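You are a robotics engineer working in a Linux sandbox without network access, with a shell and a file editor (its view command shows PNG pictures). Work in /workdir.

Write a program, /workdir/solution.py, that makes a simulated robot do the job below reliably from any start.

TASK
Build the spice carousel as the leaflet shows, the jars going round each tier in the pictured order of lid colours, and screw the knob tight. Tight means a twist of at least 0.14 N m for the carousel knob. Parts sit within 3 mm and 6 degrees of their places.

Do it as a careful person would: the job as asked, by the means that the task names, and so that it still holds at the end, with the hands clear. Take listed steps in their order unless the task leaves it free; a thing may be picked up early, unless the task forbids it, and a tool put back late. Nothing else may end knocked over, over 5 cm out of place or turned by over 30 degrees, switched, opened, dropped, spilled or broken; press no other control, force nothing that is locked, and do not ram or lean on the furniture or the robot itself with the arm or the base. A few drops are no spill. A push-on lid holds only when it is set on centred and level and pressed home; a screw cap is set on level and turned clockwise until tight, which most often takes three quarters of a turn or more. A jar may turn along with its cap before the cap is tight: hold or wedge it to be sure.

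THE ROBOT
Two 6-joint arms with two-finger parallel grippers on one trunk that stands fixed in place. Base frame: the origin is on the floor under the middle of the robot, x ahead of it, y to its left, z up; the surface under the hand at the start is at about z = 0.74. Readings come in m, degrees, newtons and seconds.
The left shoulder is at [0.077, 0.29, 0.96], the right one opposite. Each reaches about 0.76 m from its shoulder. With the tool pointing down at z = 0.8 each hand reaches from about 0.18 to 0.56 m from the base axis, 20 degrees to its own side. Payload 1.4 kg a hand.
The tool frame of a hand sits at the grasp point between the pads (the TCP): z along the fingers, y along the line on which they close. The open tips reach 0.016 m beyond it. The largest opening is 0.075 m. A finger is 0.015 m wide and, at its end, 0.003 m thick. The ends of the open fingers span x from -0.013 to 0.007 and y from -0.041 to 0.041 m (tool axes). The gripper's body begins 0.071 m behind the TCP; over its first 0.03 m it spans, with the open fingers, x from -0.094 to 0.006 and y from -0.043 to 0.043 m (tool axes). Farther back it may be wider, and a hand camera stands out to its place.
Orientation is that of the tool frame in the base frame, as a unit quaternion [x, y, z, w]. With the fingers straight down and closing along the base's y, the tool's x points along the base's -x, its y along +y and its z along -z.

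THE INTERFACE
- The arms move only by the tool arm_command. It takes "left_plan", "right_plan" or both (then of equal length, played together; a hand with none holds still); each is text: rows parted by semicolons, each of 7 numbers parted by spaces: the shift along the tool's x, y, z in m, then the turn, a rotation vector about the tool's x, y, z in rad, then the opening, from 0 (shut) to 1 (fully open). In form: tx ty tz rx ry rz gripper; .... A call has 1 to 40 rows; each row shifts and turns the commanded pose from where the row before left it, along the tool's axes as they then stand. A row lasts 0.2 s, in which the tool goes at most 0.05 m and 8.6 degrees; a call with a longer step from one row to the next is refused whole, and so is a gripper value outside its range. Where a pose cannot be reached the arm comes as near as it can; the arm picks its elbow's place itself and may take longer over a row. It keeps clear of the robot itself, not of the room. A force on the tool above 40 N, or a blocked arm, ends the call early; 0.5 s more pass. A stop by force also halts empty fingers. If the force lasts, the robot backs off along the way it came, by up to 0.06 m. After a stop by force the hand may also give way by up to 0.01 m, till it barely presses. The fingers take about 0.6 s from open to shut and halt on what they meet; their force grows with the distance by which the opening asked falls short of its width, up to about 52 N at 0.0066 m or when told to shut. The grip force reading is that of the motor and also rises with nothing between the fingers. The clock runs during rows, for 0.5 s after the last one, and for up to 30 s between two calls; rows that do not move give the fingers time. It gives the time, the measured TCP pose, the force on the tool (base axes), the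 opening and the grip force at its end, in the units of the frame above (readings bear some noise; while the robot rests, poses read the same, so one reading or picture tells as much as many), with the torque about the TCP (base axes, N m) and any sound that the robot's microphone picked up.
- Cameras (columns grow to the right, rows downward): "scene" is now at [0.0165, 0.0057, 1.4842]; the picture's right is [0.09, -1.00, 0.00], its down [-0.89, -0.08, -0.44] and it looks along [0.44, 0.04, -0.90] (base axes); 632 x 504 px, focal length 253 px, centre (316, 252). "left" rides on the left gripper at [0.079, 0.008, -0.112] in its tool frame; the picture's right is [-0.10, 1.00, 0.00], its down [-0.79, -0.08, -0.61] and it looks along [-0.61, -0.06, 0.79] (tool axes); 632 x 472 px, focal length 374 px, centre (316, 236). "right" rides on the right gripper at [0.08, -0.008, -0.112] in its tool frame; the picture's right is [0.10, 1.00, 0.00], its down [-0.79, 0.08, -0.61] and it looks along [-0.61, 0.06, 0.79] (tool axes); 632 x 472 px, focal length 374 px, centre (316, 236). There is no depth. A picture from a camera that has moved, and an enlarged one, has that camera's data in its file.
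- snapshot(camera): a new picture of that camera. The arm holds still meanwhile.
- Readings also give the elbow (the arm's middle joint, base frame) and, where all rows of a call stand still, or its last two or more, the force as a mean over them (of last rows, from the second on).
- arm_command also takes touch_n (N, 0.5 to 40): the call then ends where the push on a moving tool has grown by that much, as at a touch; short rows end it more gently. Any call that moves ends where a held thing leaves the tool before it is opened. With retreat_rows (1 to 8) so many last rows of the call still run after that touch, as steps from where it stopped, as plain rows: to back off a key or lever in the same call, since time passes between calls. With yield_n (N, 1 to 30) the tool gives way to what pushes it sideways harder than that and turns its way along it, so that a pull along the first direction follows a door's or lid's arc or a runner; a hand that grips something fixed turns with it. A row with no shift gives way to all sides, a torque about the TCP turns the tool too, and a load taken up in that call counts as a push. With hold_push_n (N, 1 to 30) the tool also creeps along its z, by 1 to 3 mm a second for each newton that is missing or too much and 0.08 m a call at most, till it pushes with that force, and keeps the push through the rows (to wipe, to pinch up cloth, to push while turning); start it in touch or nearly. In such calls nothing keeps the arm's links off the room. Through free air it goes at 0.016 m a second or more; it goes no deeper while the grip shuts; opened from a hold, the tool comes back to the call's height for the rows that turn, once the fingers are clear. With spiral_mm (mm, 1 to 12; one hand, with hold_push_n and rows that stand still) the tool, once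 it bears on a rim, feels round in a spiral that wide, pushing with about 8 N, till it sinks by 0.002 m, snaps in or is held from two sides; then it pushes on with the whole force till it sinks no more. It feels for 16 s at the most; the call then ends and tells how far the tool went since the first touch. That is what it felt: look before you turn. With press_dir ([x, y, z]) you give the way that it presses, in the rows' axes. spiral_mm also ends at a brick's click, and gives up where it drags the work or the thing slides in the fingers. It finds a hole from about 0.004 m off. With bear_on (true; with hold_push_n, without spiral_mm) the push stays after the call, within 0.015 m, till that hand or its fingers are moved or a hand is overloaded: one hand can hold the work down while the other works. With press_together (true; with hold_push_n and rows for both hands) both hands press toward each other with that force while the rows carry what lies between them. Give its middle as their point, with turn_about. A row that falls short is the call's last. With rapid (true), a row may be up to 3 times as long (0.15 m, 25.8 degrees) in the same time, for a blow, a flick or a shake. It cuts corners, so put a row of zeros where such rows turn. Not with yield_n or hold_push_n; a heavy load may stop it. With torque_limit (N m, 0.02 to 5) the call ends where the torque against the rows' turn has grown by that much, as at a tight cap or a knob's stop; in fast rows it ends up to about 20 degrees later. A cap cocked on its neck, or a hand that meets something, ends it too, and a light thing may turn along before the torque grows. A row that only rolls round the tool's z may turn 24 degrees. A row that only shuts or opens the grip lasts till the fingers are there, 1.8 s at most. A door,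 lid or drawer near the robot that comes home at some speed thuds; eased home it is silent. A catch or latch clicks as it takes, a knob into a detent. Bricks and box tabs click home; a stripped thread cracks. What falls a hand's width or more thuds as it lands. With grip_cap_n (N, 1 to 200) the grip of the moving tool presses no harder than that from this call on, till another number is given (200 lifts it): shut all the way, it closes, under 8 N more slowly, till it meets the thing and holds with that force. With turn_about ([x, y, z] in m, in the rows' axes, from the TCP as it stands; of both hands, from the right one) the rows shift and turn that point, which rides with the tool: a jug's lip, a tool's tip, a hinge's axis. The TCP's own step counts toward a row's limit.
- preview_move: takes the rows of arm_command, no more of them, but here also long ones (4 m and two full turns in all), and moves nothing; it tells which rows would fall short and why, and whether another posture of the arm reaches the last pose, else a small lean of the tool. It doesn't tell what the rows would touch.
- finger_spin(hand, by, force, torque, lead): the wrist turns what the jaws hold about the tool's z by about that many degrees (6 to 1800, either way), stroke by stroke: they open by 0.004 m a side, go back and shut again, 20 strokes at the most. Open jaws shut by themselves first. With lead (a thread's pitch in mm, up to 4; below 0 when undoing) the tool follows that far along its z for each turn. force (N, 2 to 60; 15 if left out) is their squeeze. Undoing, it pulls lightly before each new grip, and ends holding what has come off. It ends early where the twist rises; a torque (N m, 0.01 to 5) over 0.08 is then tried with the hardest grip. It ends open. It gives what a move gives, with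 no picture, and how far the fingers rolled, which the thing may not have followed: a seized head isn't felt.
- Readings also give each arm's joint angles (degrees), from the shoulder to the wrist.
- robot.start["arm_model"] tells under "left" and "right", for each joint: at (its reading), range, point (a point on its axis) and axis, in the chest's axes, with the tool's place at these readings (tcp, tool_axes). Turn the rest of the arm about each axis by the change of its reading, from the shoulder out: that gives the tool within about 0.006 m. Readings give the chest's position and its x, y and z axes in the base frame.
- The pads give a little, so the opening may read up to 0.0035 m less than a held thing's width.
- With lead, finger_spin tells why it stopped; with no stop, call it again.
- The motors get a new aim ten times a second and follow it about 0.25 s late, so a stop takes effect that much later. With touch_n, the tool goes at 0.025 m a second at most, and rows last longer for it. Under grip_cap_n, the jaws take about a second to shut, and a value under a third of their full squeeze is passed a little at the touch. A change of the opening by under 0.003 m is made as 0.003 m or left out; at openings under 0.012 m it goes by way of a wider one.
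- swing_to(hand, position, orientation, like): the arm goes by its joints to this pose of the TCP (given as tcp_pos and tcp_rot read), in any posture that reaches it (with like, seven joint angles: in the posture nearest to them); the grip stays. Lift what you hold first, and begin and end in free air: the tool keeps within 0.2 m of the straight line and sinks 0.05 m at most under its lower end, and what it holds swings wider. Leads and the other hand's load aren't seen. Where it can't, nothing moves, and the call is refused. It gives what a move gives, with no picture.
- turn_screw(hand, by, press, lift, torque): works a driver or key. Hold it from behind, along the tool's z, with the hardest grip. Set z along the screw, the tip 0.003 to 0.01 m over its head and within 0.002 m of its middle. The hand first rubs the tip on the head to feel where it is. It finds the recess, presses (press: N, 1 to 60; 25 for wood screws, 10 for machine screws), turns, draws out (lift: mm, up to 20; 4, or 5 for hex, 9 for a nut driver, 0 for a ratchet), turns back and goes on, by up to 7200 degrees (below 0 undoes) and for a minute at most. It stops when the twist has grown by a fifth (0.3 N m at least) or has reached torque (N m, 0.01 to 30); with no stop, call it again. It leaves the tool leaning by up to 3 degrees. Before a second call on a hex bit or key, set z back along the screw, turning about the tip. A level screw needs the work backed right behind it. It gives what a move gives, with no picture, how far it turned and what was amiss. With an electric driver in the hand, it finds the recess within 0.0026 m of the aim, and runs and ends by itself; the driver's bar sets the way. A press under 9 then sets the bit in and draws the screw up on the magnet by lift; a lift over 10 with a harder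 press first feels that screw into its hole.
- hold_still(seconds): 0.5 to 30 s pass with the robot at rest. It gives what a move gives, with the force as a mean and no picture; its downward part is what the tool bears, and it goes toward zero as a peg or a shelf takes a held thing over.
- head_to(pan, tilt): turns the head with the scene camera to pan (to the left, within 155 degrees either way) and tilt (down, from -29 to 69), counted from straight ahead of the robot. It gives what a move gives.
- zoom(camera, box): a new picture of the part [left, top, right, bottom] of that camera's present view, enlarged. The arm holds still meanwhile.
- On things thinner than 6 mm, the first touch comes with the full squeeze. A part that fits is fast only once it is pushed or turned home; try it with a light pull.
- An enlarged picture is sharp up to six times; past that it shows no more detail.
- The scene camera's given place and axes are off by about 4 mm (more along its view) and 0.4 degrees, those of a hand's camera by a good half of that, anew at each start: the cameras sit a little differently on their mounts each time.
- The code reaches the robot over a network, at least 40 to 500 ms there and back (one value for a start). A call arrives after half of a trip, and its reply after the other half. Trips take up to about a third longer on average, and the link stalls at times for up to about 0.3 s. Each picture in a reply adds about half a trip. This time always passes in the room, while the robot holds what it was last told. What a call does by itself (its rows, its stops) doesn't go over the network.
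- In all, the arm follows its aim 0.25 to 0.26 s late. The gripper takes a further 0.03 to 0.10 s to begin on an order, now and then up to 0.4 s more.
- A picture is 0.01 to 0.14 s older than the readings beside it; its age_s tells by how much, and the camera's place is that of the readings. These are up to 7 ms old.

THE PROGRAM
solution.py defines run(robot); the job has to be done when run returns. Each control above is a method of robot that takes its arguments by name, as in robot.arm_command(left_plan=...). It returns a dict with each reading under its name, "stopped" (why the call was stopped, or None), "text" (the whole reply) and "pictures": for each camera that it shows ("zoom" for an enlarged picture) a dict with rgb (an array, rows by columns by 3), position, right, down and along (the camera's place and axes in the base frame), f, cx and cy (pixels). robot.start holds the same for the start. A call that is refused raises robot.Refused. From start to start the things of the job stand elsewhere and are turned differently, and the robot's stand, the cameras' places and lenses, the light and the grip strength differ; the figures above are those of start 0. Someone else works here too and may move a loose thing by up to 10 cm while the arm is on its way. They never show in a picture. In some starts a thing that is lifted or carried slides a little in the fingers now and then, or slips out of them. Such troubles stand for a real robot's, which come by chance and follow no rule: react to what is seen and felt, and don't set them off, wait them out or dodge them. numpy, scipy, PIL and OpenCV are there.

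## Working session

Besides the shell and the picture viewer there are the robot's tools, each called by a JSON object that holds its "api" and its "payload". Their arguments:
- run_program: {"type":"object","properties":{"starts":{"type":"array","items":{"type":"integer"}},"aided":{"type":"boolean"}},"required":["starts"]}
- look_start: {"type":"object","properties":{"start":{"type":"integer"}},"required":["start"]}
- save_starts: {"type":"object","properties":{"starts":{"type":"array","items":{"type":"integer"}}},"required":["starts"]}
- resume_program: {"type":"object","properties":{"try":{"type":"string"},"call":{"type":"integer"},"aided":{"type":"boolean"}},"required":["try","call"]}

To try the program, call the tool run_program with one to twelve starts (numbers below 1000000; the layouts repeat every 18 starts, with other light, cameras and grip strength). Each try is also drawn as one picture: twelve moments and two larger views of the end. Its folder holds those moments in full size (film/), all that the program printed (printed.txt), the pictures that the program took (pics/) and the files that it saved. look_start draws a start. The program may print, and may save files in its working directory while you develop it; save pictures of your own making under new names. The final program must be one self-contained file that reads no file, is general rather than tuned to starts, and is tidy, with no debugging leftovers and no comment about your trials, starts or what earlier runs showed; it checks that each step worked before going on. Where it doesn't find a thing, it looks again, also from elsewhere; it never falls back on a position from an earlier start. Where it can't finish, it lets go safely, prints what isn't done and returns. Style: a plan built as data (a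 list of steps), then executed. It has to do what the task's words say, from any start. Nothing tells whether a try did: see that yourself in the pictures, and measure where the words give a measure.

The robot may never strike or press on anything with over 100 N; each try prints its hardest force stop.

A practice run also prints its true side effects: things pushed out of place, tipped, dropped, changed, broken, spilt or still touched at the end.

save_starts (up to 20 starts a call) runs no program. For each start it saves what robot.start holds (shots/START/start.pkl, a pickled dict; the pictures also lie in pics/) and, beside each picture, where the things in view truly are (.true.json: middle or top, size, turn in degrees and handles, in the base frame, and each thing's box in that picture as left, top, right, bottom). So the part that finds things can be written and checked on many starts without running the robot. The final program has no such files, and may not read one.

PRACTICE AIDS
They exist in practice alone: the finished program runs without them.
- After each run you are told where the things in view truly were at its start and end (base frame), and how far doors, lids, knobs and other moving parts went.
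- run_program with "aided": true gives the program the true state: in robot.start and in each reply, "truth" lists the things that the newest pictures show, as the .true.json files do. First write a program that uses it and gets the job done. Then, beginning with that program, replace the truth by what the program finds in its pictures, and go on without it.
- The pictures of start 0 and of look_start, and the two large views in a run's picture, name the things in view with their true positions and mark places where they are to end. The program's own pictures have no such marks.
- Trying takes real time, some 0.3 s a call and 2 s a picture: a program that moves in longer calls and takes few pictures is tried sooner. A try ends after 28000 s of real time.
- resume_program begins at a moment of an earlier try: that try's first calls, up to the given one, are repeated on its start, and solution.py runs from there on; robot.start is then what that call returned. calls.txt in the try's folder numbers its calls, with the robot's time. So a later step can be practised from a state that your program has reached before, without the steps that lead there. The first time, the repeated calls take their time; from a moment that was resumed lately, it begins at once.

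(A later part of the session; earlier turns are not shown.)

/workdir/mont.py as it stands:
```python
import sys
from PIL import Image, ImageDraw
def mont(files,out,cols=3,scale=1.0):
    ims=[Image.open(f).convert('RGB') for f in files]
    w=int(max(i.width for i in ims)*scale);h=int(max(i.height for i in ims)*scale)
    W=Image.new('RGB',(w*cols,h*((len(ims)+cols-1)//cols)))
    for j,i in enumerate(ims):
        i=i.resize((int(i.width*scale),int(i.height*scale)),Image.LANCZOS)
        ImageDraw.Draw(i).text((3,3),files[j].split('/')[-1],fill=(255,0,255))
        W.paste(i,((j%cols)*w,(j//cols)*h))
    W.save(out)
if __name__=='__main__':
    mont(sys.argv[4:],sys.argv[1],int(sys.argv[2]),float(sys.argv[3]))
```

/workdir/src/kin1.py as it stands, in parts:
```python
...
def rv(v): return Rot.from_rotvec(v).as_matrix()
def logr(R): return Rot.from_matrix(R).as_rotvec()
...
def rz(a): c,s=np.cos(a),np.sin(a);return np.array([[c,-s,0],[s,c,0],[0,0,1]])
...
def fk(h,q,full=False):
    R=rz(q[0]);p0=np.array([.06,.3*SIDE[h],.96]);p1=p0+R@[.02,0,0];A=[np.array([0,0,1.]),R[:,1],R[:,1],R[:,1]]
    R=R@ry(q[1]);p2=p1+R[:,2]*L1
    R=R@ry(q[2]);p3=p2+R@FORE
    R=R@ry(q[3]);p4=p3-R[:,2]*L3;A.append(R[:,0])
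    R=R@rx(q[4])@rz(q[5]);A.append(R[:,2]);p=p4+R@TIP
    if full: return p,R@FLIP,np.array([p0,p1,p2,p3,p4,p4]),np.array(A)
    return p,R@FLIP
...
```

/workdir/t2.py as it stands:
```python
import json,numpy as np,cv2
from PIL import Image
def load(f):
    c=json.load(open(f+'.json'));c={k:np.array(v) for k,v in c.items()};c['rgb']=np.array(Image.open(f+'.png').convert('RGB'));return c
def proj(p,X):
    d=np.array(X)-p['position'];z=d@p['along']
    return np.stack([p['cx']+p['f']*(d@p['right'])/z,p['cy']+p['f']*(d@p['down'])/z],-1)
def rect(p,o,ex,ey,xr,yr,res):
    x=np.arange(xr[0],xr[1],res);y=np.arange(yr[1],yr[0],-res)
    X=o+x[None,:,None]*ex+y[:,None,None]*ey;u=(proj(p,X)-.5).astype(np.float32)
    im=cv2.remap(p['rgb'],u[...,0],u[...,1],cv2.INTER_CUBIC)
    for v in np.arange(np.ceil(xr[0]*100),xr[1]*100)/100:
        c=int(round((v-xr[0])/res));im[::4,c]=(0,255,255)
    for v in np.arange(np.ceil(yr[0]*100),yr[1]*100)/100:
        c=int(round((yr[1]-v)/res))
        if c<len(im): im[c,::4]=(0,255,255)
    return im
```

{"api": "run_program", "payload": {"starts": [7], "aided": true}}

```text
start 7: the program ran to its end; ended at 26 s after 25 calls; force stops 0; side effects: none; picture: runs/008_start7/film.png
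truly, at the start (base frame, m): carousel foot middle [0.48, 0.03, 0.834], turned -90.0 degrees; jar turntable middle [0.499, 0.446, 0.76], turned 92.0 degrees; brass collar middle [0.563, 0.198, 0.746], turned 49.0 degrees; jar turntable middle [0.526, -0.363, 0.76], turned 79.0 degrees; brass collar middle [0.404, 0.152, 0.746], turned -171.0 degrees; spacer tube middle [0.345, 0.272, 0.765], turned -142.0 degrees; chili jar middle [0.44, 0.28, 0.774], turned -4.0 degrees; paprika jar middle [0.451, -0.189, 0.774], turned -111.0 degrees; turmeric jar middle [0.426, 0.217, 0.774], turned -169.0 degrees; cumin jar middle [0.607, -0.051, 0.774], turned 1.0 degrees; pepper jar middle [0.328, -0.1, 0.774], turned 32.0 degrees; garlic jar middle [0.493, 0.165, 0.774], turned -7.0 degrees; oregano jar middle [0.291, -0.251, 0.774], turned -61.0 degrees; mint jar middle [0.69, 0.249, 0.774], turned 59.0 degrees; thyme jar middle [0.564, -0.153, 0.774], turned -157.0 degrees; sumac jar middle [0.321, 0.152, 0.774], turned 81.0 degrees
truly, at the end (base frame, m): carousel foot middle [0.48, 0.03, 0.834], turned -90.0 degrees; jar turntable middle [0.499, 0.446, 0.76], turned 92.0 degrees; brass collar middle [0.563, 0.198, 0.746], turned 49.0 degrees; brass collar middle [0.404, 0.152, 0.746], turned -171.0 degrees; spacer tube middle [0.345, 0.272, 0.765], turned -142.0 degrees; chili jar middle [0.44, 0.28, 0.774], turned -4.0 degrees; paprika jar middle [0.451, -0.189, 0.774], turned -111.0 degrees; turmeric jar middle [0.426, 0.217, 0.774], turned -169.0 degrees; pepper jar middle [0.328, -0.1, 0.774], turned 32.0 degrees; garlic jar middle [0.493, 0.165, 0.774], turned -7.0 degrees; oregano jar middle [0.291, -0.251, 0.774], turned -61.0 degrees; mint jar middle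 [0.69, 0.249, 0.774], turned 59.0 degrees; sumac jar middle [0.321, 0.152, 0.774], turned 81.0 degrees; ginger jar middle [0.586, 0.277, 0.774], turned 105.0 degrees; sage jar middle [0.44, -0.107, 0.774], turned -111.0 degrees; carousel knob middle [0.331, 0.002, 0.755], turned 156.0 degrees
```

```bash
cd /workdir; f=($(ls runs/008*/pics/* | grep png | tail -n +4)); python3 mont.py /tmp/a.png 3 1 ${f[@]:0:6} ${f[6]} ${f[10]} ${f[13]}
```

```text
(no output)
```

View /tmp/a.png

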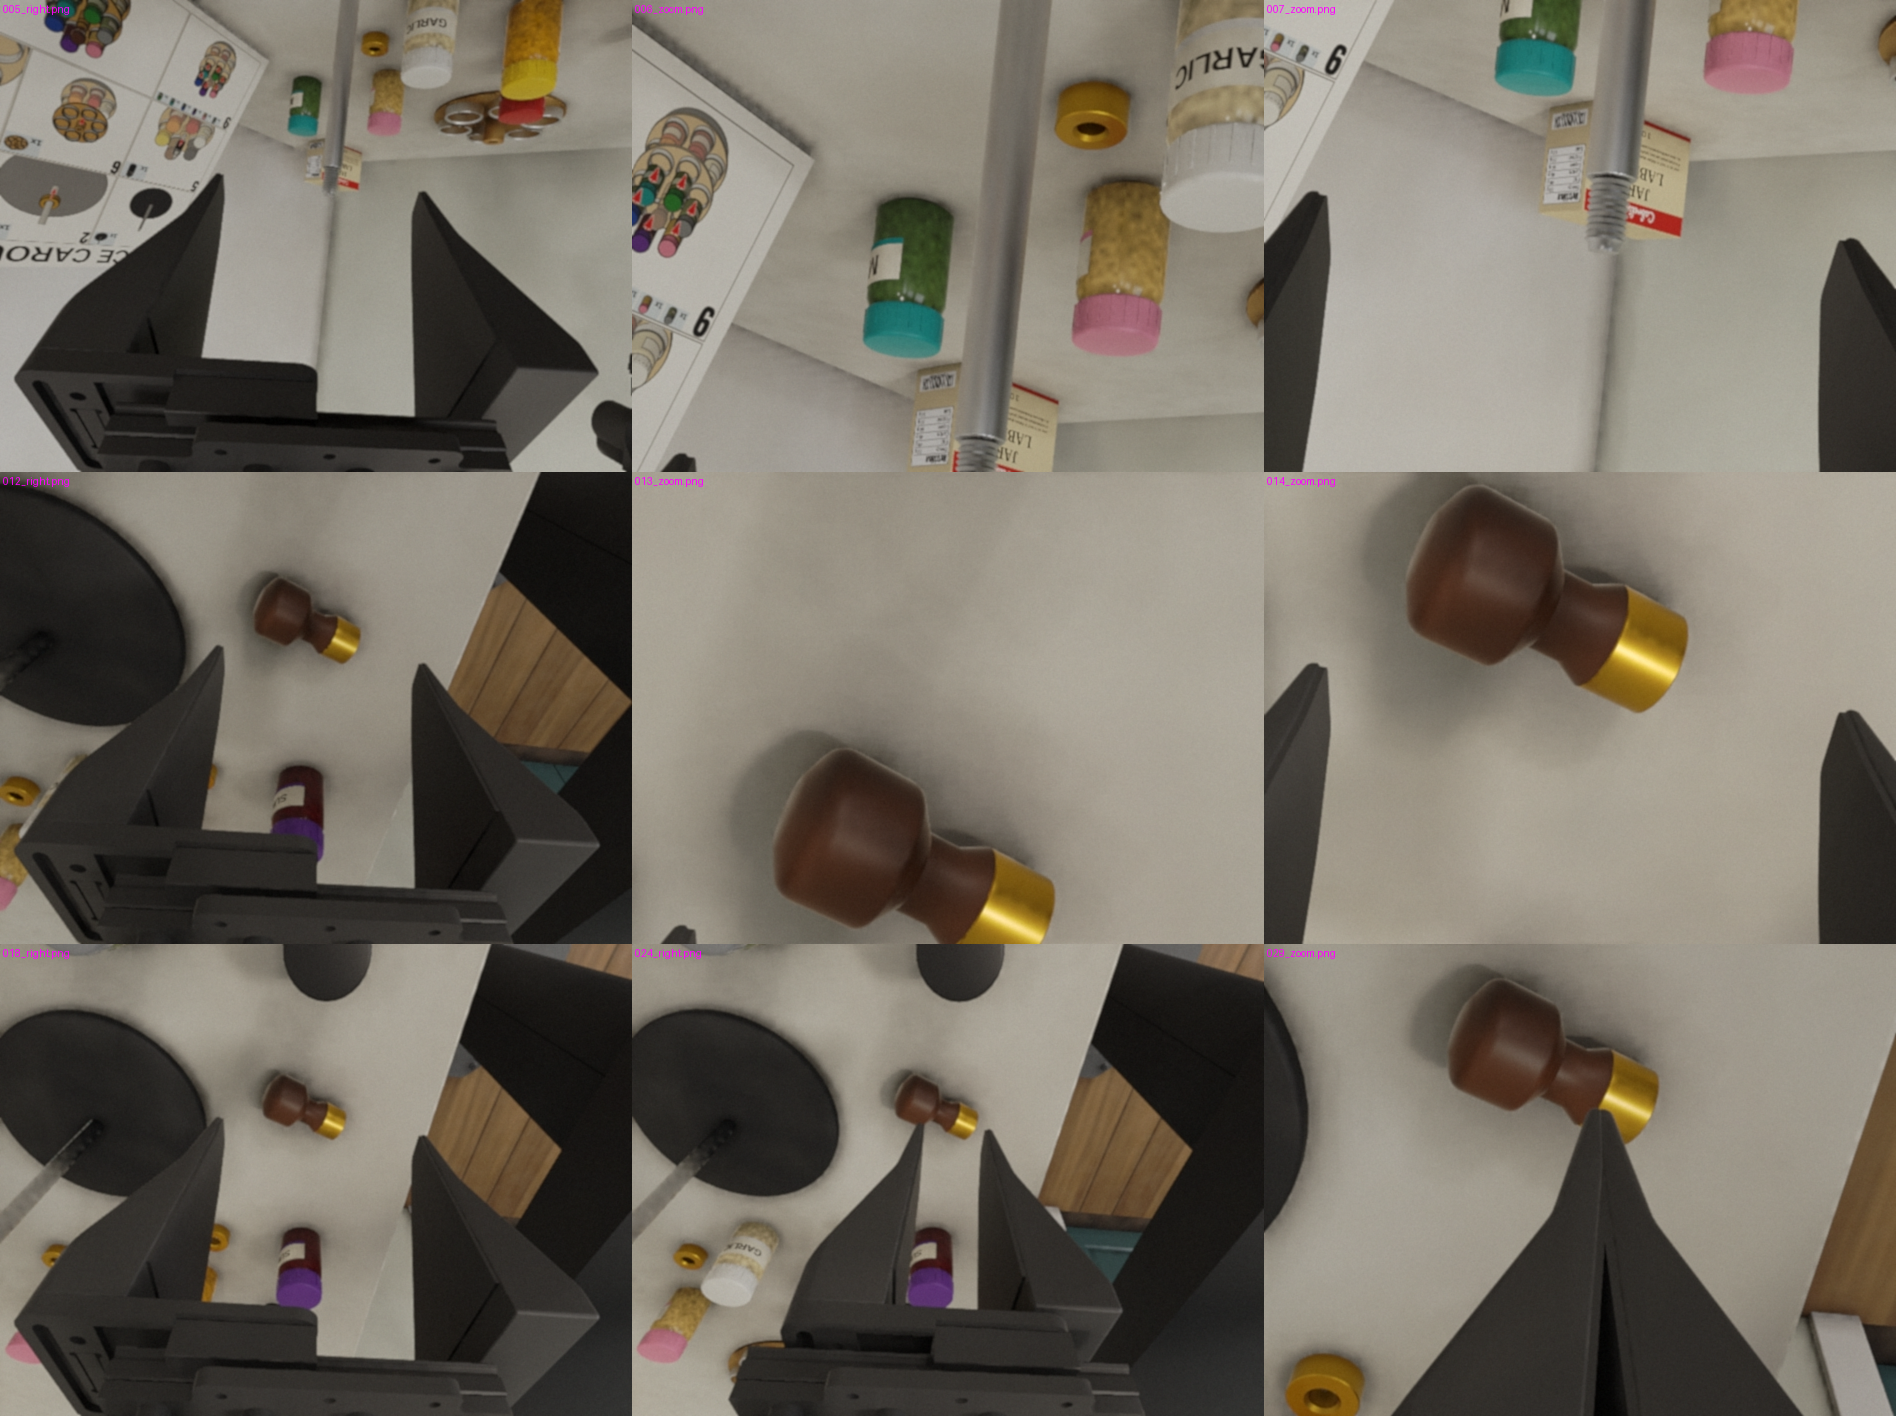

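```bash
cd /workdir; cat > t3.py <<'EOF'
from t2 import *
import collections
np.set_printoptions(precision=2,suppress=True,linewidth=170)
C=collections.defaultdict(list)
for i in range(18):
    p=load(f'shots/{i}/pics/000_scene');T=json.load(open(f'shots/{i}/pics/000_scene.true.json'))['things']
    f=T[0]['centre']
    X=np.array([[f[0]+dx,f[1]+dy,.74] for dx in np.arange(-.18,.12,.01) for dy in np.arange(-.3,.3,.01)])
    u=proj(p,X).astype(int);c=p['rgb'][u[:,1],u[:,0]].astype(float)
    c=c[(c.min(1)>90)&(np.ptp(c,axis=1)<50)];tab=np.median(c,0);print(i,tab,end='; ')
    for t in T:
        if t['name'].endswith('jar') and 'box' in t:
            b=t['box'];u=proj(p,np.array(t['centre'])+[0,0,.034]);uc=proj(p,np.array(t['centre']))
            u=(u+np.array([b[0]+b[2],b[1]+b[3]])/2-uc+.5).astype(int)
            C[t['name']].append(np.median(p['rgb'][u[1]-1:u[1]+2,u[0]-1:u[0]+2].reshape(-1,3),0)/tab)
print()
for k,v in C.items():
    v=np.array(v);print(k,np.median(v,0),np.percentile(v,15,0),np.percentile(v,85,0))
def r(f,c,zr,xr,res):
    p=load(f);o=np.array(c);d=o-p['position'];ex=np.cross(d,[0,0,1]);ex/=np.linalg.norm(ex)
    return rect(p,o,ex,np.array([0,0,1.]),xr,zr,res)
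a=r('runs/003_start7/pics/012_zoom',[.48,.03,.74],(-.02,.21),(-.09,.09),.0003)
p=load('runs/003_start7/pics/011_zoom')
b=rect(p,np.array([.499,.446,.762]),np.array([0,-1.,0]),np.array([1.,0,0]),(-.115,.115),(-.115,.115),.0003)
n=min(len(a),len(b));Image.fromarray(np.hstack([a[:n],b[:n]])).save('/tmp/a.png')
EOF
python3 t3.py
```

```text
0 [137. 137. 129.]; 1 [136. 132. 127.]; 2 [157. 150. 135.]; 3 [125. 121. 108.]; 4 [170. 157. 139.]; 5 [151. 158. 142.]; 6 [145. 132. 116.]; 7 [158. 142. 124.]; 8 [161. 148. 129.]; 9 [147. 138. 120.]; 10 [139. 142. 131.]; 11 [133. 124. 114.]; 12 [148. 135. 112.]; 13 [138. 133. 119.]; 14 [134. 126. 118.]; 15 [149. 142. 129.]; 16 [175. 171. 163.]; 17 [130. 122. 106.]; 
chili jar [0.93 0.26 0.25] [0.85 0.25 0.21] [0.99 0.31 0.29]
paprika jar [1.22 0.71 0.24] [1.17 0.68 0.22] [1.29 0.75 0.28]
turmeric jar [1.2  1.1  0.22] [1.14 0.98 0.19] [1.29 1.15 0.26]
cumin jar [0.65 0.42 0.32] [0.6  0.4  0.29] [0.7  0.48 0.37]
garlic jar [1.18 1.22 1.28] [0.57 0.57 0.58] [1.27 1.31 1.36]
mint jar [0.23 0.87 0.92] [0.21 0.8  0.84] [0.26 0.95 1.  ]
thyme jar [0.3  0.51 1.04] [0.29 0.46 0.97] [0.32 0.53 1.12]
sumac jar [0.61 0.37 0.88] [0.55 0.31 0.81] [0.65 0.38 0.93]
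pepper jar [0.28 0.27 0.28] [0.26 0.25 0.27] [0.34 0.34 0.36]
oregano jar [0.35 0.78 0.38] [0.32 0.73 0.33] [0.39 0.86 0.43]
```

View /tmp/a.png

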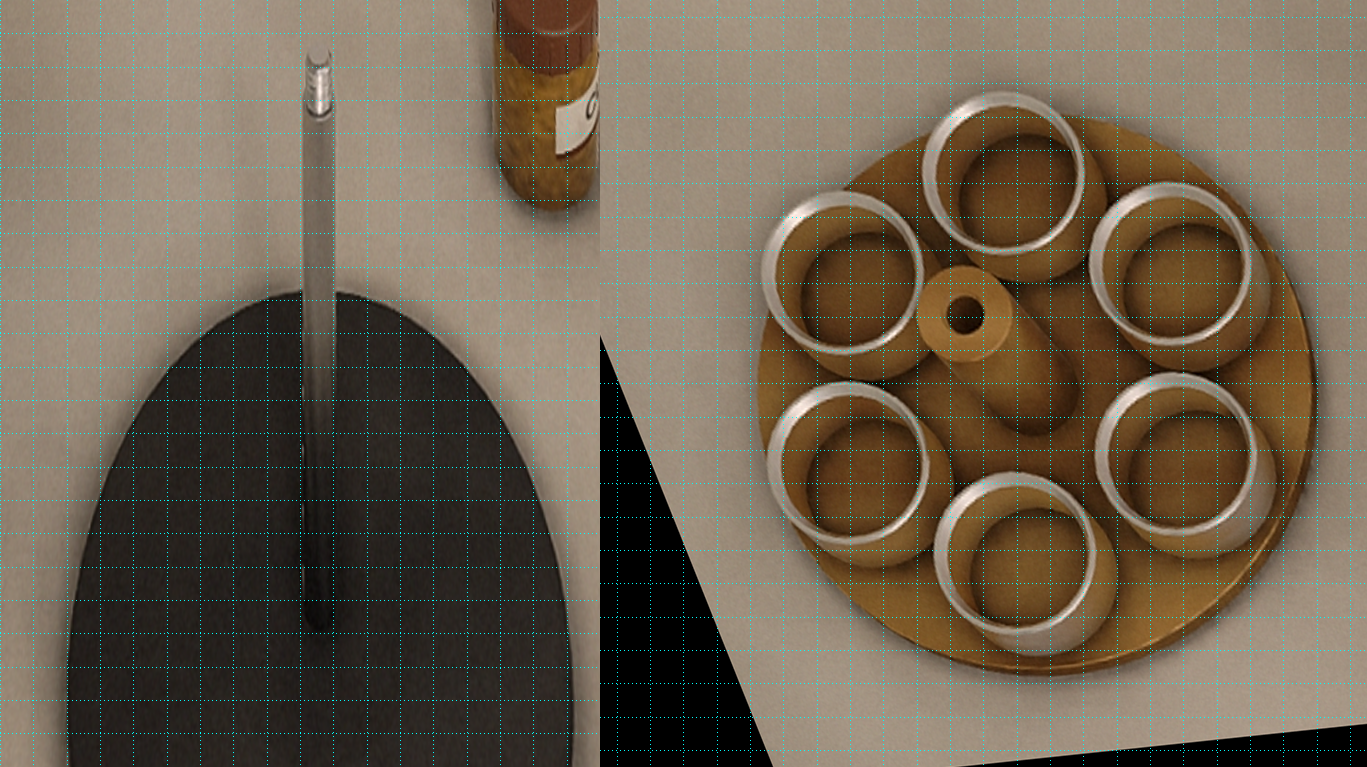

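```bash
cd /workdir; cat > src/vis0.py <<'EOF'
import cv2
TABLE=.74
def piece(profile,creases=(),at=(0,0),solid=None):
    p=np.array(profile,float)/1000
    return dict(p=p,creases=creases,at=np.array([at[0],at[1],0.]),solid=np.array(solid)/1000)
RING_R=.057
def shapes(d={}):
  return dict(
    jar=[piece([(0,0),(17,0),(19,2),(19,50),(17.5,54),(20,54),(20,67),(19,68),(0,68)],solid=[(18.5,1,54),(19.5,54,67.5)])],
    collar=[piece([(6,0),(13.3,0),(14,.7),(14,11.3),(13.3,12),(7,12),(5.5,10.5),(5.5,0)],solid=[(13.5,0,10)])],
    spacer=[piece([(6,0),(11.3,0),(12,.7),(12,49.3),(11.3,50),(7,50),(5.5,48.5),(5.5,0)],solid=[(11.5,0,48)])],
    foot=[piece([(0,0),(75,0),(76,1),(76,7),(75,8),(0,8)],solid=[(75,0,7.5),(5,8,187)])],
    tier=[piece([(6,0),(84.3,0),(85,.7),(85,5.3),(84.3,6),(6,6)],solid=[(84,0,5.5)]),
          piece([(14,6),(14,39.5),(13.5,40),(5.5,40),(5.5,6)],solid=[(13.5,6,39)],creases=(3,))]+
         [piece([(24.5,18),(24.5,20),(21,18.5),(21,18)],creases=(1,2),at=RING_R*np.array([np.cos(a),np.sin(a)]),solid=[(24,6,18)]) for a in np.arange(6)*np.pi/3],
    knob=[piece([(0,0),(11.3,0),(12,.7),(12,14),(9,21),(9.5,28),(16,33),(16,47),(12,53),(0,54)],creases=(3,),solid=[(11.5,0,14),(8.5,14,33),(15.5,33,47)])])
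SHAPES=shapes()
class Thing:
    def __init__(s,name,kind,pos,rot=None):
        s.name=name;s.kind=kind;s.pos=np.array(pos,float);s.rot=np.eye(3) if rot is None else rot
class View:
    def __init__(s,pic):
        s.pos=np.array(pic['position'],float);s.rot=Rot.from_matrix(np.column_stack([pic['right'],pic['down'],pic['along']])).as_matrix()
        s.f=float(pic['f']);s.c=np.array([pic['cx'],pic['cy']])-.5;s.rgb=np.array(pic['rgb'])
        s.img=cv2.GaussianBlur(s.rgb.astype(np.float32),(0,0),.7)
        s.free=np.ones(s.rgb.shape[:2],np.uint8)
    def project(s,X):
        d=(X-s.pos)@s.rot
        return s.c+s.f*d[...,:2]/np.maximum(d[...,2:],1e-3)
    def sample(s,u,img=None):
        u=u.astype(np.float32)
        return cv2.remap(s.img if img is None else img,u[...,0],u[...,1],cv2.INTER_LINEAR,borderMode=cv2.BORDER_REPLICATE)
    def clear(s,u):
        return cv2.remap(s.free,u[None,:,0].astype(np.float32),u[None,:,1].astype(np.float32),cv2.INTER_NEAREST)[0]>0
def contour(t,eye,step):
    e=t.rot.T@(eye-t.pos);P=[];T=[];I=[]
    for ip,pc in enumerate(SHAPES[t.kind]):
        p=pc['p'];c=e-pc['at'];d=np.diff(p,axis=0);nr,nz=d[:,1],-d[:,0]
        rho,phi=np.hypot(c[0],c[1]),np.arctan2(c[1],c[0]);k=nr*p[:-1,0]-nz*(c[2]-p[:-1,1])
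        for i in range(1,len(p)-1):
            r,z=p[i];a=np.linspace(0,2*np.pi,int(2*np.pi*r/step)+4,endpoint=False)
            f0,f1=[nr[j]*rho*np.cos(a-phi)>k[j] for j in (i-1,i)]
            convex=d[i-1,0]*d[i,1]-d[i-1,1]*d[i,0]>0
            a=a[(f0|f1) if i in pc['creases'] else (f0!=f1)&convex]
            P.append(np.c_[r*np.cos(a),r*np.sin(a),z+0*a]+pc['at']);T.append(np.c_[-np.sin(a),np.cos(a),0*a]);I+=[(ip,i,0)]*len(a)
        for j in np.flatnonzero((nr>0)&(np.abs(k)<nr*rho)):
            w=np.arccos(k[j]/(nr[j]*rho));n=int(np.hypot(*d[j])*np.sin(np.arccos(abs(c[2])/np.linalg.norm(c)))/step+.5)
            rz_=p[j]+d[j]*((np.arange(n)+.5)/max(n,1))[:,None]
            for a in (phi+w,phi-w):
                P.append(np.c_[rz_[:,0]*np.cos(a),rz_[:,0]*np.sin(a),rz_[:,1]]+pc['at']);T.append(np.tile([d[j,0]*np.cos(a),d[j,0]*np.sin(a),d[j,1]],(n,1))/np.hypot(*d[j]));I+=[(ip,j,1)]*n
    return np.vstack(P),np.vstack(T),np.array(I)
def hidden(X,eye,things,owner):
    out=np.zeros(len(X),bool)
    for t in things:
        x=(X-t.pos)@t.rot;v=(eye-X)@t.rot;pad=0 if t is owner else .002
        for pc in SHAPES[t.kind]:
            xy=x[:,:2]-pc['at'][:2];best=-(xy*v[:,:2]).sum(1)/((v[:,:2]**2).sum(1)+1e-12)
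            for r,z0,z1 in pc['solid']:
                a,b=(z0-x[:,2])/v[:,2],(z1+pad-x[:,2])/v[:,2]
                lo,hi=np.maximum(np.minimum(a,b),2*pad/np.linalg.norm(v,axis=1)),np.minimum(np.maximum(a,b),1)
                s=np.clip(best,lo,hi)
                out|=(hi>lo)&(((xy+s[:,None]*v[:,:2])**2).sum(1)<(r+pad)**2)
    return out
class Edges:
    def __init__(s,view,t,things,reach):
        s.view=view;s.thing=t;dist=np.linalg.norm(view.pos-t.pos)
        P,T,I=contour(t,view.pos,max(4*dist/view.f,.0015));X=t.pos+P@t.rot.T
        u=view.project(X);ok=view.clear(u) if len(u) else []
        ok[ok]=~hidden(X[ok],view.pos,things,t)
        s.local=P[ok];s.ids=I[ok];s.u=u[ok];s.n=int(ok.sum());s.reach=reach
        if not s.n: return
        tan=view.project(X[ok]+1e-4*T[ok]@t.rot.T)-s.u;tan/=np.linalg.norm(tan,axis=1,keepdims=True)+1e-12
        s.normal=np.c_[tan[:,1],-tan[:,0]];s.offs=np.arange(-reach,reach+.1,.5)
        line=s.u[:,None]+np.arange(-reach-1,reach+1.1,.5)[None,:,None]*s.normal[:,None]
        c=sum(view.sample(line+k*tan[:,None]) for k in (-1.5,0,1.5))/3
        g=c[:,4:]-c[:,:-4];lum=g.mean(2,keepdims=True)
        e=np.sqrt(lum[...,0]**2+2*((g-lum)**2).mean(2))/(c[:,2:-2].mean(2)+40)
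        s.strength=e/(e+.05)
        s.peak=np.zeros_like(e);m=(e[:,1:-1]>=e[:,:-2])&(e[:,1:-1]>e[:,2:])&(e[:,1:-1]>.015)
        s.peak[:,1:-1]=m*s.strength[:,1:-1];s.at=np.tile(s.offs,(s.n,1))
        s.at[:,1:-1]+=m*.25*(e[:,2:]-e[:,:-2])/np.maximum(2*e[:,1:-1]-e[:,2:]-e[:,:-2],1e-6)
    def points(s): return s.thing.pos+s.local@s.thing.rot.T
    def match(s,sigma):
        now=((s.view.project(s.points())-s.u)*s.normal).sum(1)
        d=s.at-now[:,None];w=s.peak**2*np.exp(-.5*(d/sigma)**2);j=w.argmax(1);i=np.arange(s.n)
        return d[i,j],w[i,j]
    def gradient(s):
        v=s.view;d=(s.points()-v.pos)@v.rot
        return (v.f/d[:,2:]*np.c_[s.normal,-(s.normal*d[:,:2]).sum(1)/d[:,2]])@v.rot.T
    def shift(s,span):
        best=np.zeros(2)
        for half,step in ((span,max(1.,span/12)),(max(1.,span/12),.5)):
            g=np.arange(-half,half+.01,step);cand=best+np.stack(np.meshgrid(g,g),-1).reshape(-1,2)
            j=np.clip(np.rint((cand@s.normal.T+s.reach)*2).astype(int),0,len(s.offs)-1)
            best=cand[s.strength[np.arange(s.n),j].sum(1).argmax()]
        return best
EOF
cat > t4.py <<'EOF'
exec(open('src/kin1.py').read());exec(open('src/vis0.py').read())
from PIL import Image
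from scipy.optimize import least_squares
log,truth=pickle.load(open('runs/007_start7/log.pkl','rb'))
KIND={'foot':'foot','turntable':'tier','collar':'collar','tube':'spacer','jar':'jar'}
things=[Thing(t['name'],KIND[t['name'].split()[-1]],t['centre'][:2]+[TABLE],rz(np.radians(t['yaw']))) for t in truth]
things+=[Thing('ginger jar','jar',[.586,.277,TABLE]),Thing('sage jar','jar',[.44,-.107,TABLE])]
def draw(v,E,sc=2):
    im=cv2.resize(v.rgb,None,fx=sc,fy=sc,interpolation=cv2.INTER_CUBIC)
    for e in E:
        if e.n and e.view is v:
            d,w=e.match(1.)
            for u,ww in zip(v.project(e.points()),w): cv2.circle(im,tuple(((u+.5)*sc*16-8).astype(int)),16,(0,255,0) if ww>.15 else (255,0,255),-1,cv2.LINE_AA,4)
    return im
def solve(E,blocks,sigmas,pr):
    # blocks: list of (objs, dofs)
    idx={};n=0
    for objs,dofs in blocks:
        for o in objs: idx[id(o)]=(n,dofs)
        n+=len(dofs)
    for sg in sigmas:
        H=np.eye(n)*pr;b=np.zeros(n)
        for e in E:
            if not e.n: continue
            d,w=e.match(sg);g=e.gradient();X=e.points();J=np.zeros((e.n,n))
            for o,sn in ((e.thing,1),(e.view,-1)):
                if id(o) in idx:
                    k,dofs=idx[id(o)];J[:,k:k+len(dofs)]=sn*np.c_[g,np.cross(X-o.pos,g)][:,dofs]
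            H+=J.T@(J*w[:,None]);b+=J.T@(w*d)
        x=np.linalg.solve(H,b)
        for objs,dofs in blocks:
            for o in objs:
                k,_=idx[id(o)];t=np.zeros(6);t[dofs]=x[k:k+len(dofs)];o.pos=o.pos+t[:3];o.rot=rv(t[3:])@o.rot
    return H
V=[View(l['pic']) for l in log if l['h']=='scene']
p0,R0=V[0].pos.copy(),V[0].rot.copy()
for t in things:
    if t.kind=='tier': t.rot=t.rot@rz(np.radians(30))
E=[Edges(v,t,things,25) for v in V for t in things]
solve(E,[(V,[0,1,2,3,4,5])],[10,10,6,6,4,3,2,2],1e4)
for it in range(2):
    E=[Edges(v,t,things,8) for v in V for t in things]
    solve(E,[(V,[0,1,2,3,4,5])],[4,3,2,2,1.5],1e4)
print((V[0].pos-p0)*1000,np.degrees(logr(V[0].rot@R0.T)))
solve(E,[([t],[0,1,5] if t.kind=='tier' else [0,1]) for t in things],[2,2,1.5],1e2)
if __name__=='__main__':
    Image.fromarray(np.vstack([np.hstack([draw(V[i],E,1.5) for i in r]) for r in [(5,6),(7,2)]])).save('/tmp/a.png')
EOF
time python3 t4.py
```

```text
[-2.144  2.238  2.968] [0.054 0.3   0.298]
real	0m4.424s
user	0m4.200s
sys	0m0.350s
```

View /tmp/a.png

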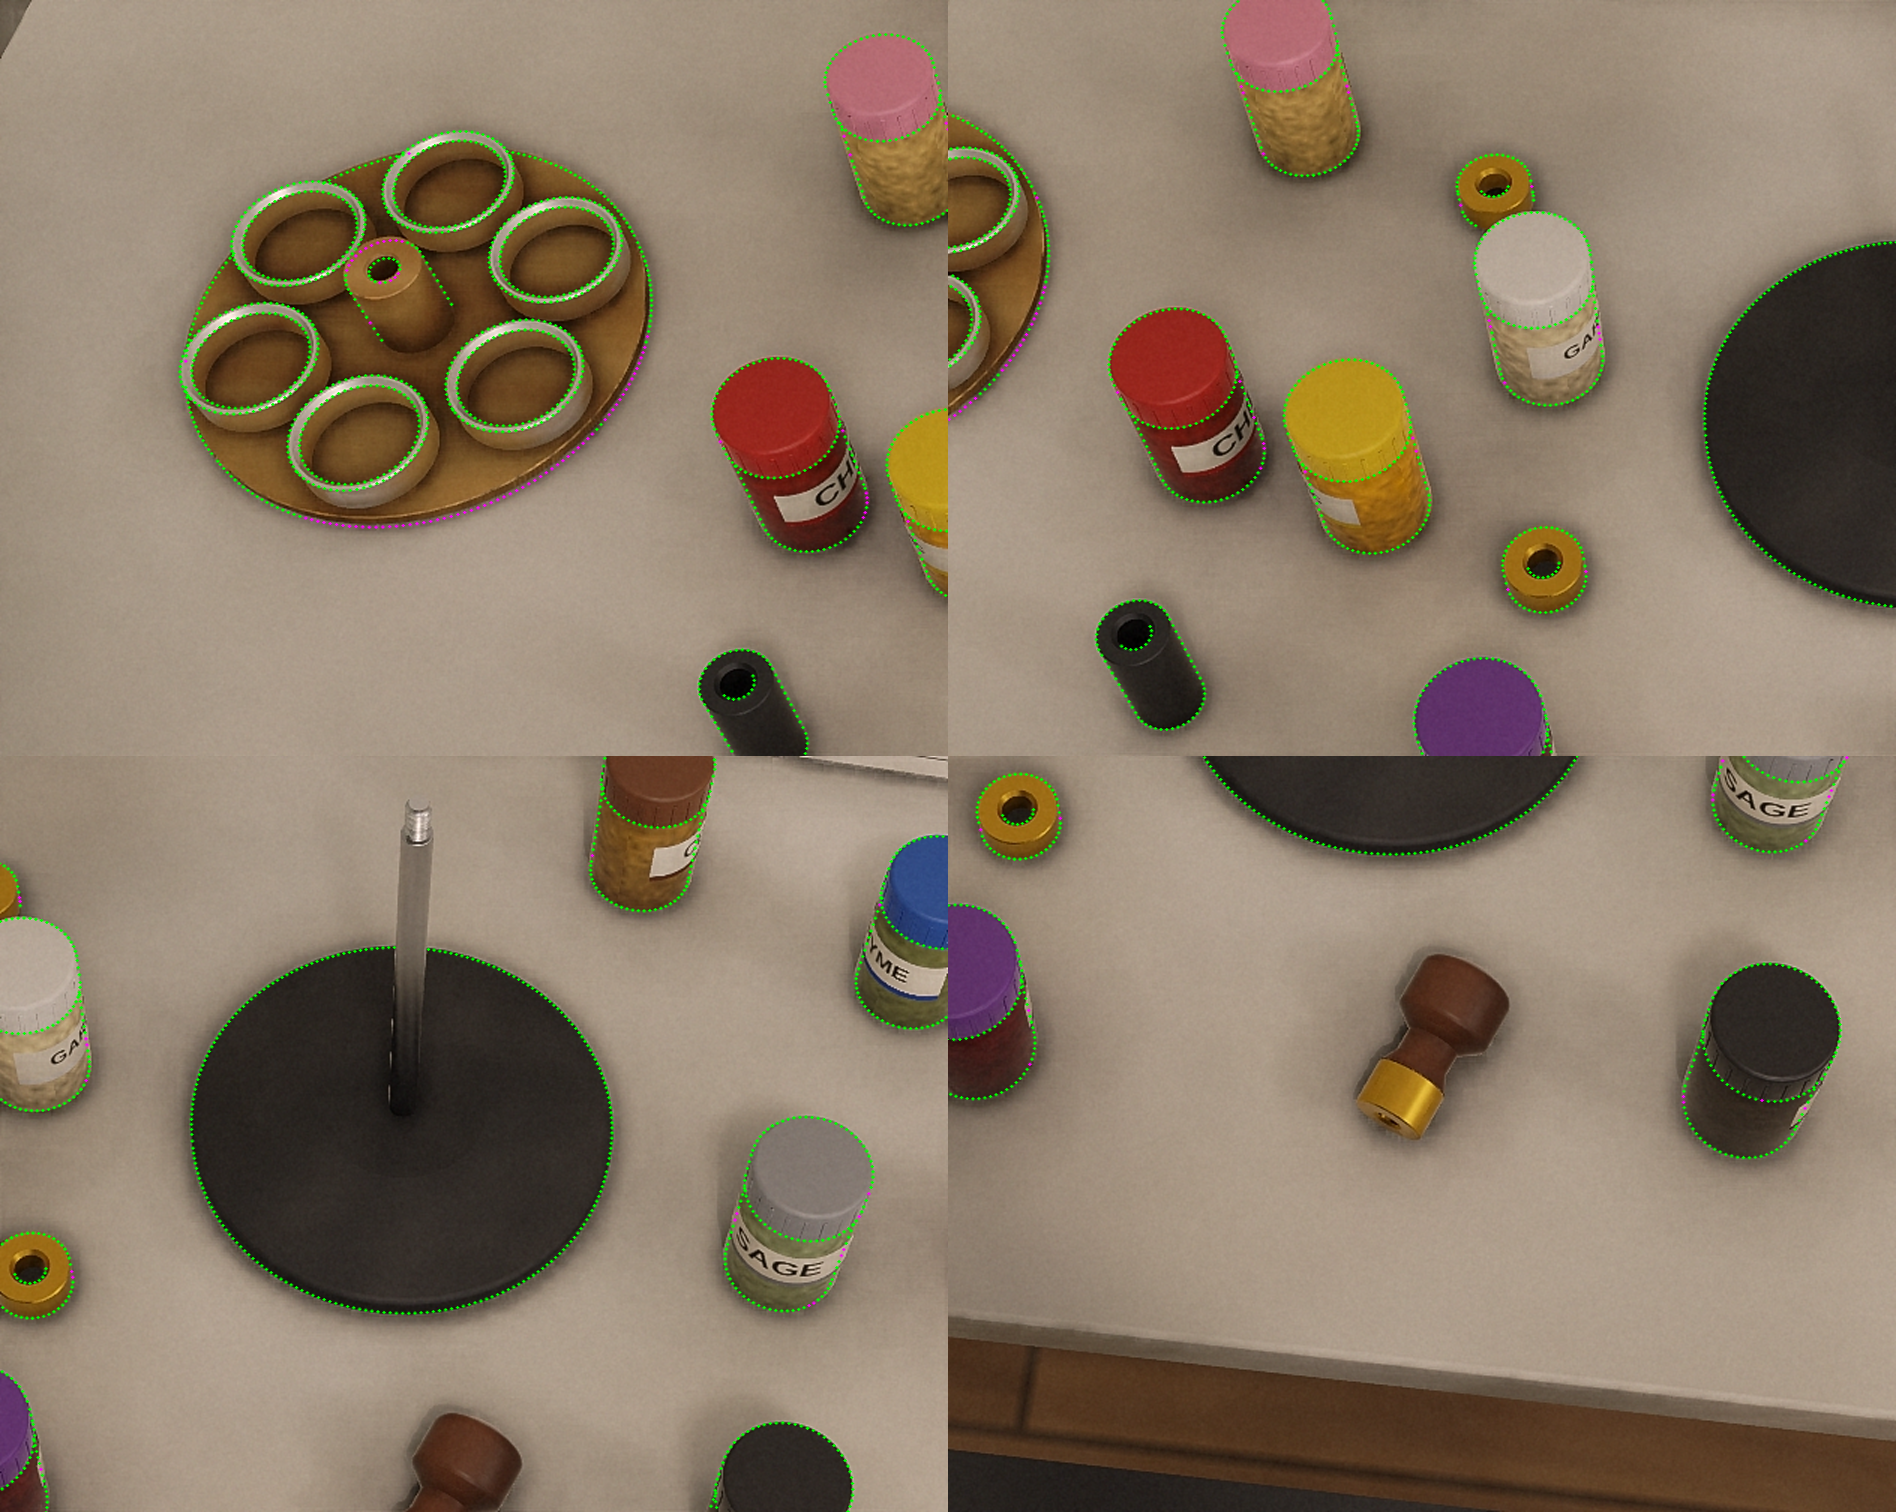

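```bash
cd /workdir; cat > t5.py <<'EOF'
exec(open('src/kin1.py').read());exec(open('src/vis0.py').read())
from PIL import Image
log,truth=pickle.load(open('runs/008_start7/log.pkl','rb'))
L=[l for l in log if 'w' in l and l['pic']['f']<400];print([l['w'] for l in L])
v=View(L[0]['pic']);p,R=fk('right',L[0]['q']);cp=R.T@(v.pos-p);cR=R.T@v.rot;print(cp,cR)
def tri(u1,u2,sg):
    A=[];b=[]
    for u,w in ((u1,L[0]['w']),(u2,L[2]['w'])):
        d=cR@np.r_[(np.array(u)-v.c)/v.f,1];d/=np.linalg.norm(d);M=np.eye(3)-np.outer(d,d)
        A.append(M);b.append(M@(cp-[0,sg*w/2,0]))
    print(u1,np.linalg.lstsq(np.vstack(A),np.hstack(b),rcond=None)[0]*1000)
tri((221,175),(290,181),-1);tri((15,378),(150,392),-1);tri((68,300),(185,305),-1)
tri((422,192),(356,187),1);tri((598,372),(490,365),1);tri((516,369),(403,360),1)
g=lambda im:(255*(im/255.)**.55).astype(np.uint8)
log7,_=pickle.load(open('runs/007_start7/log.pkl','rb'))
l=[x for x in log7 if x['h']=='left']
Image.fromarray(np.vstack([np.hstack([g(x['pic']['rgb']) for x in L[:2]]),np.hstack([g(L[2]['pic']['rgb']),g(l[0]['pic']['rgb'])])])).save('/tmp/a.png')
EOF
python3 t5.py
```

```text
[0.0749, 0.0451, 0.023, 0.0]
[ 0.079 -0.008 -0.112] [[ 0.1   -0.786 -0.61 ]
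 [ 0.995  0.079  0.061]
 [ 0.    -0.613  0.79 ]]
(221, 175) [ 7.221  0.923 12.746]
(15, 378) [  6.572 -21.901 -72.451]
(68, 300) [ 10.235 -19.857 -54.189]
(422, 192) [ 7.17   3.348 13.049]
(598, 372) [  7.294  27.709 -62.951]
(516, 369) [  8.274   7.042 -63.909]
```

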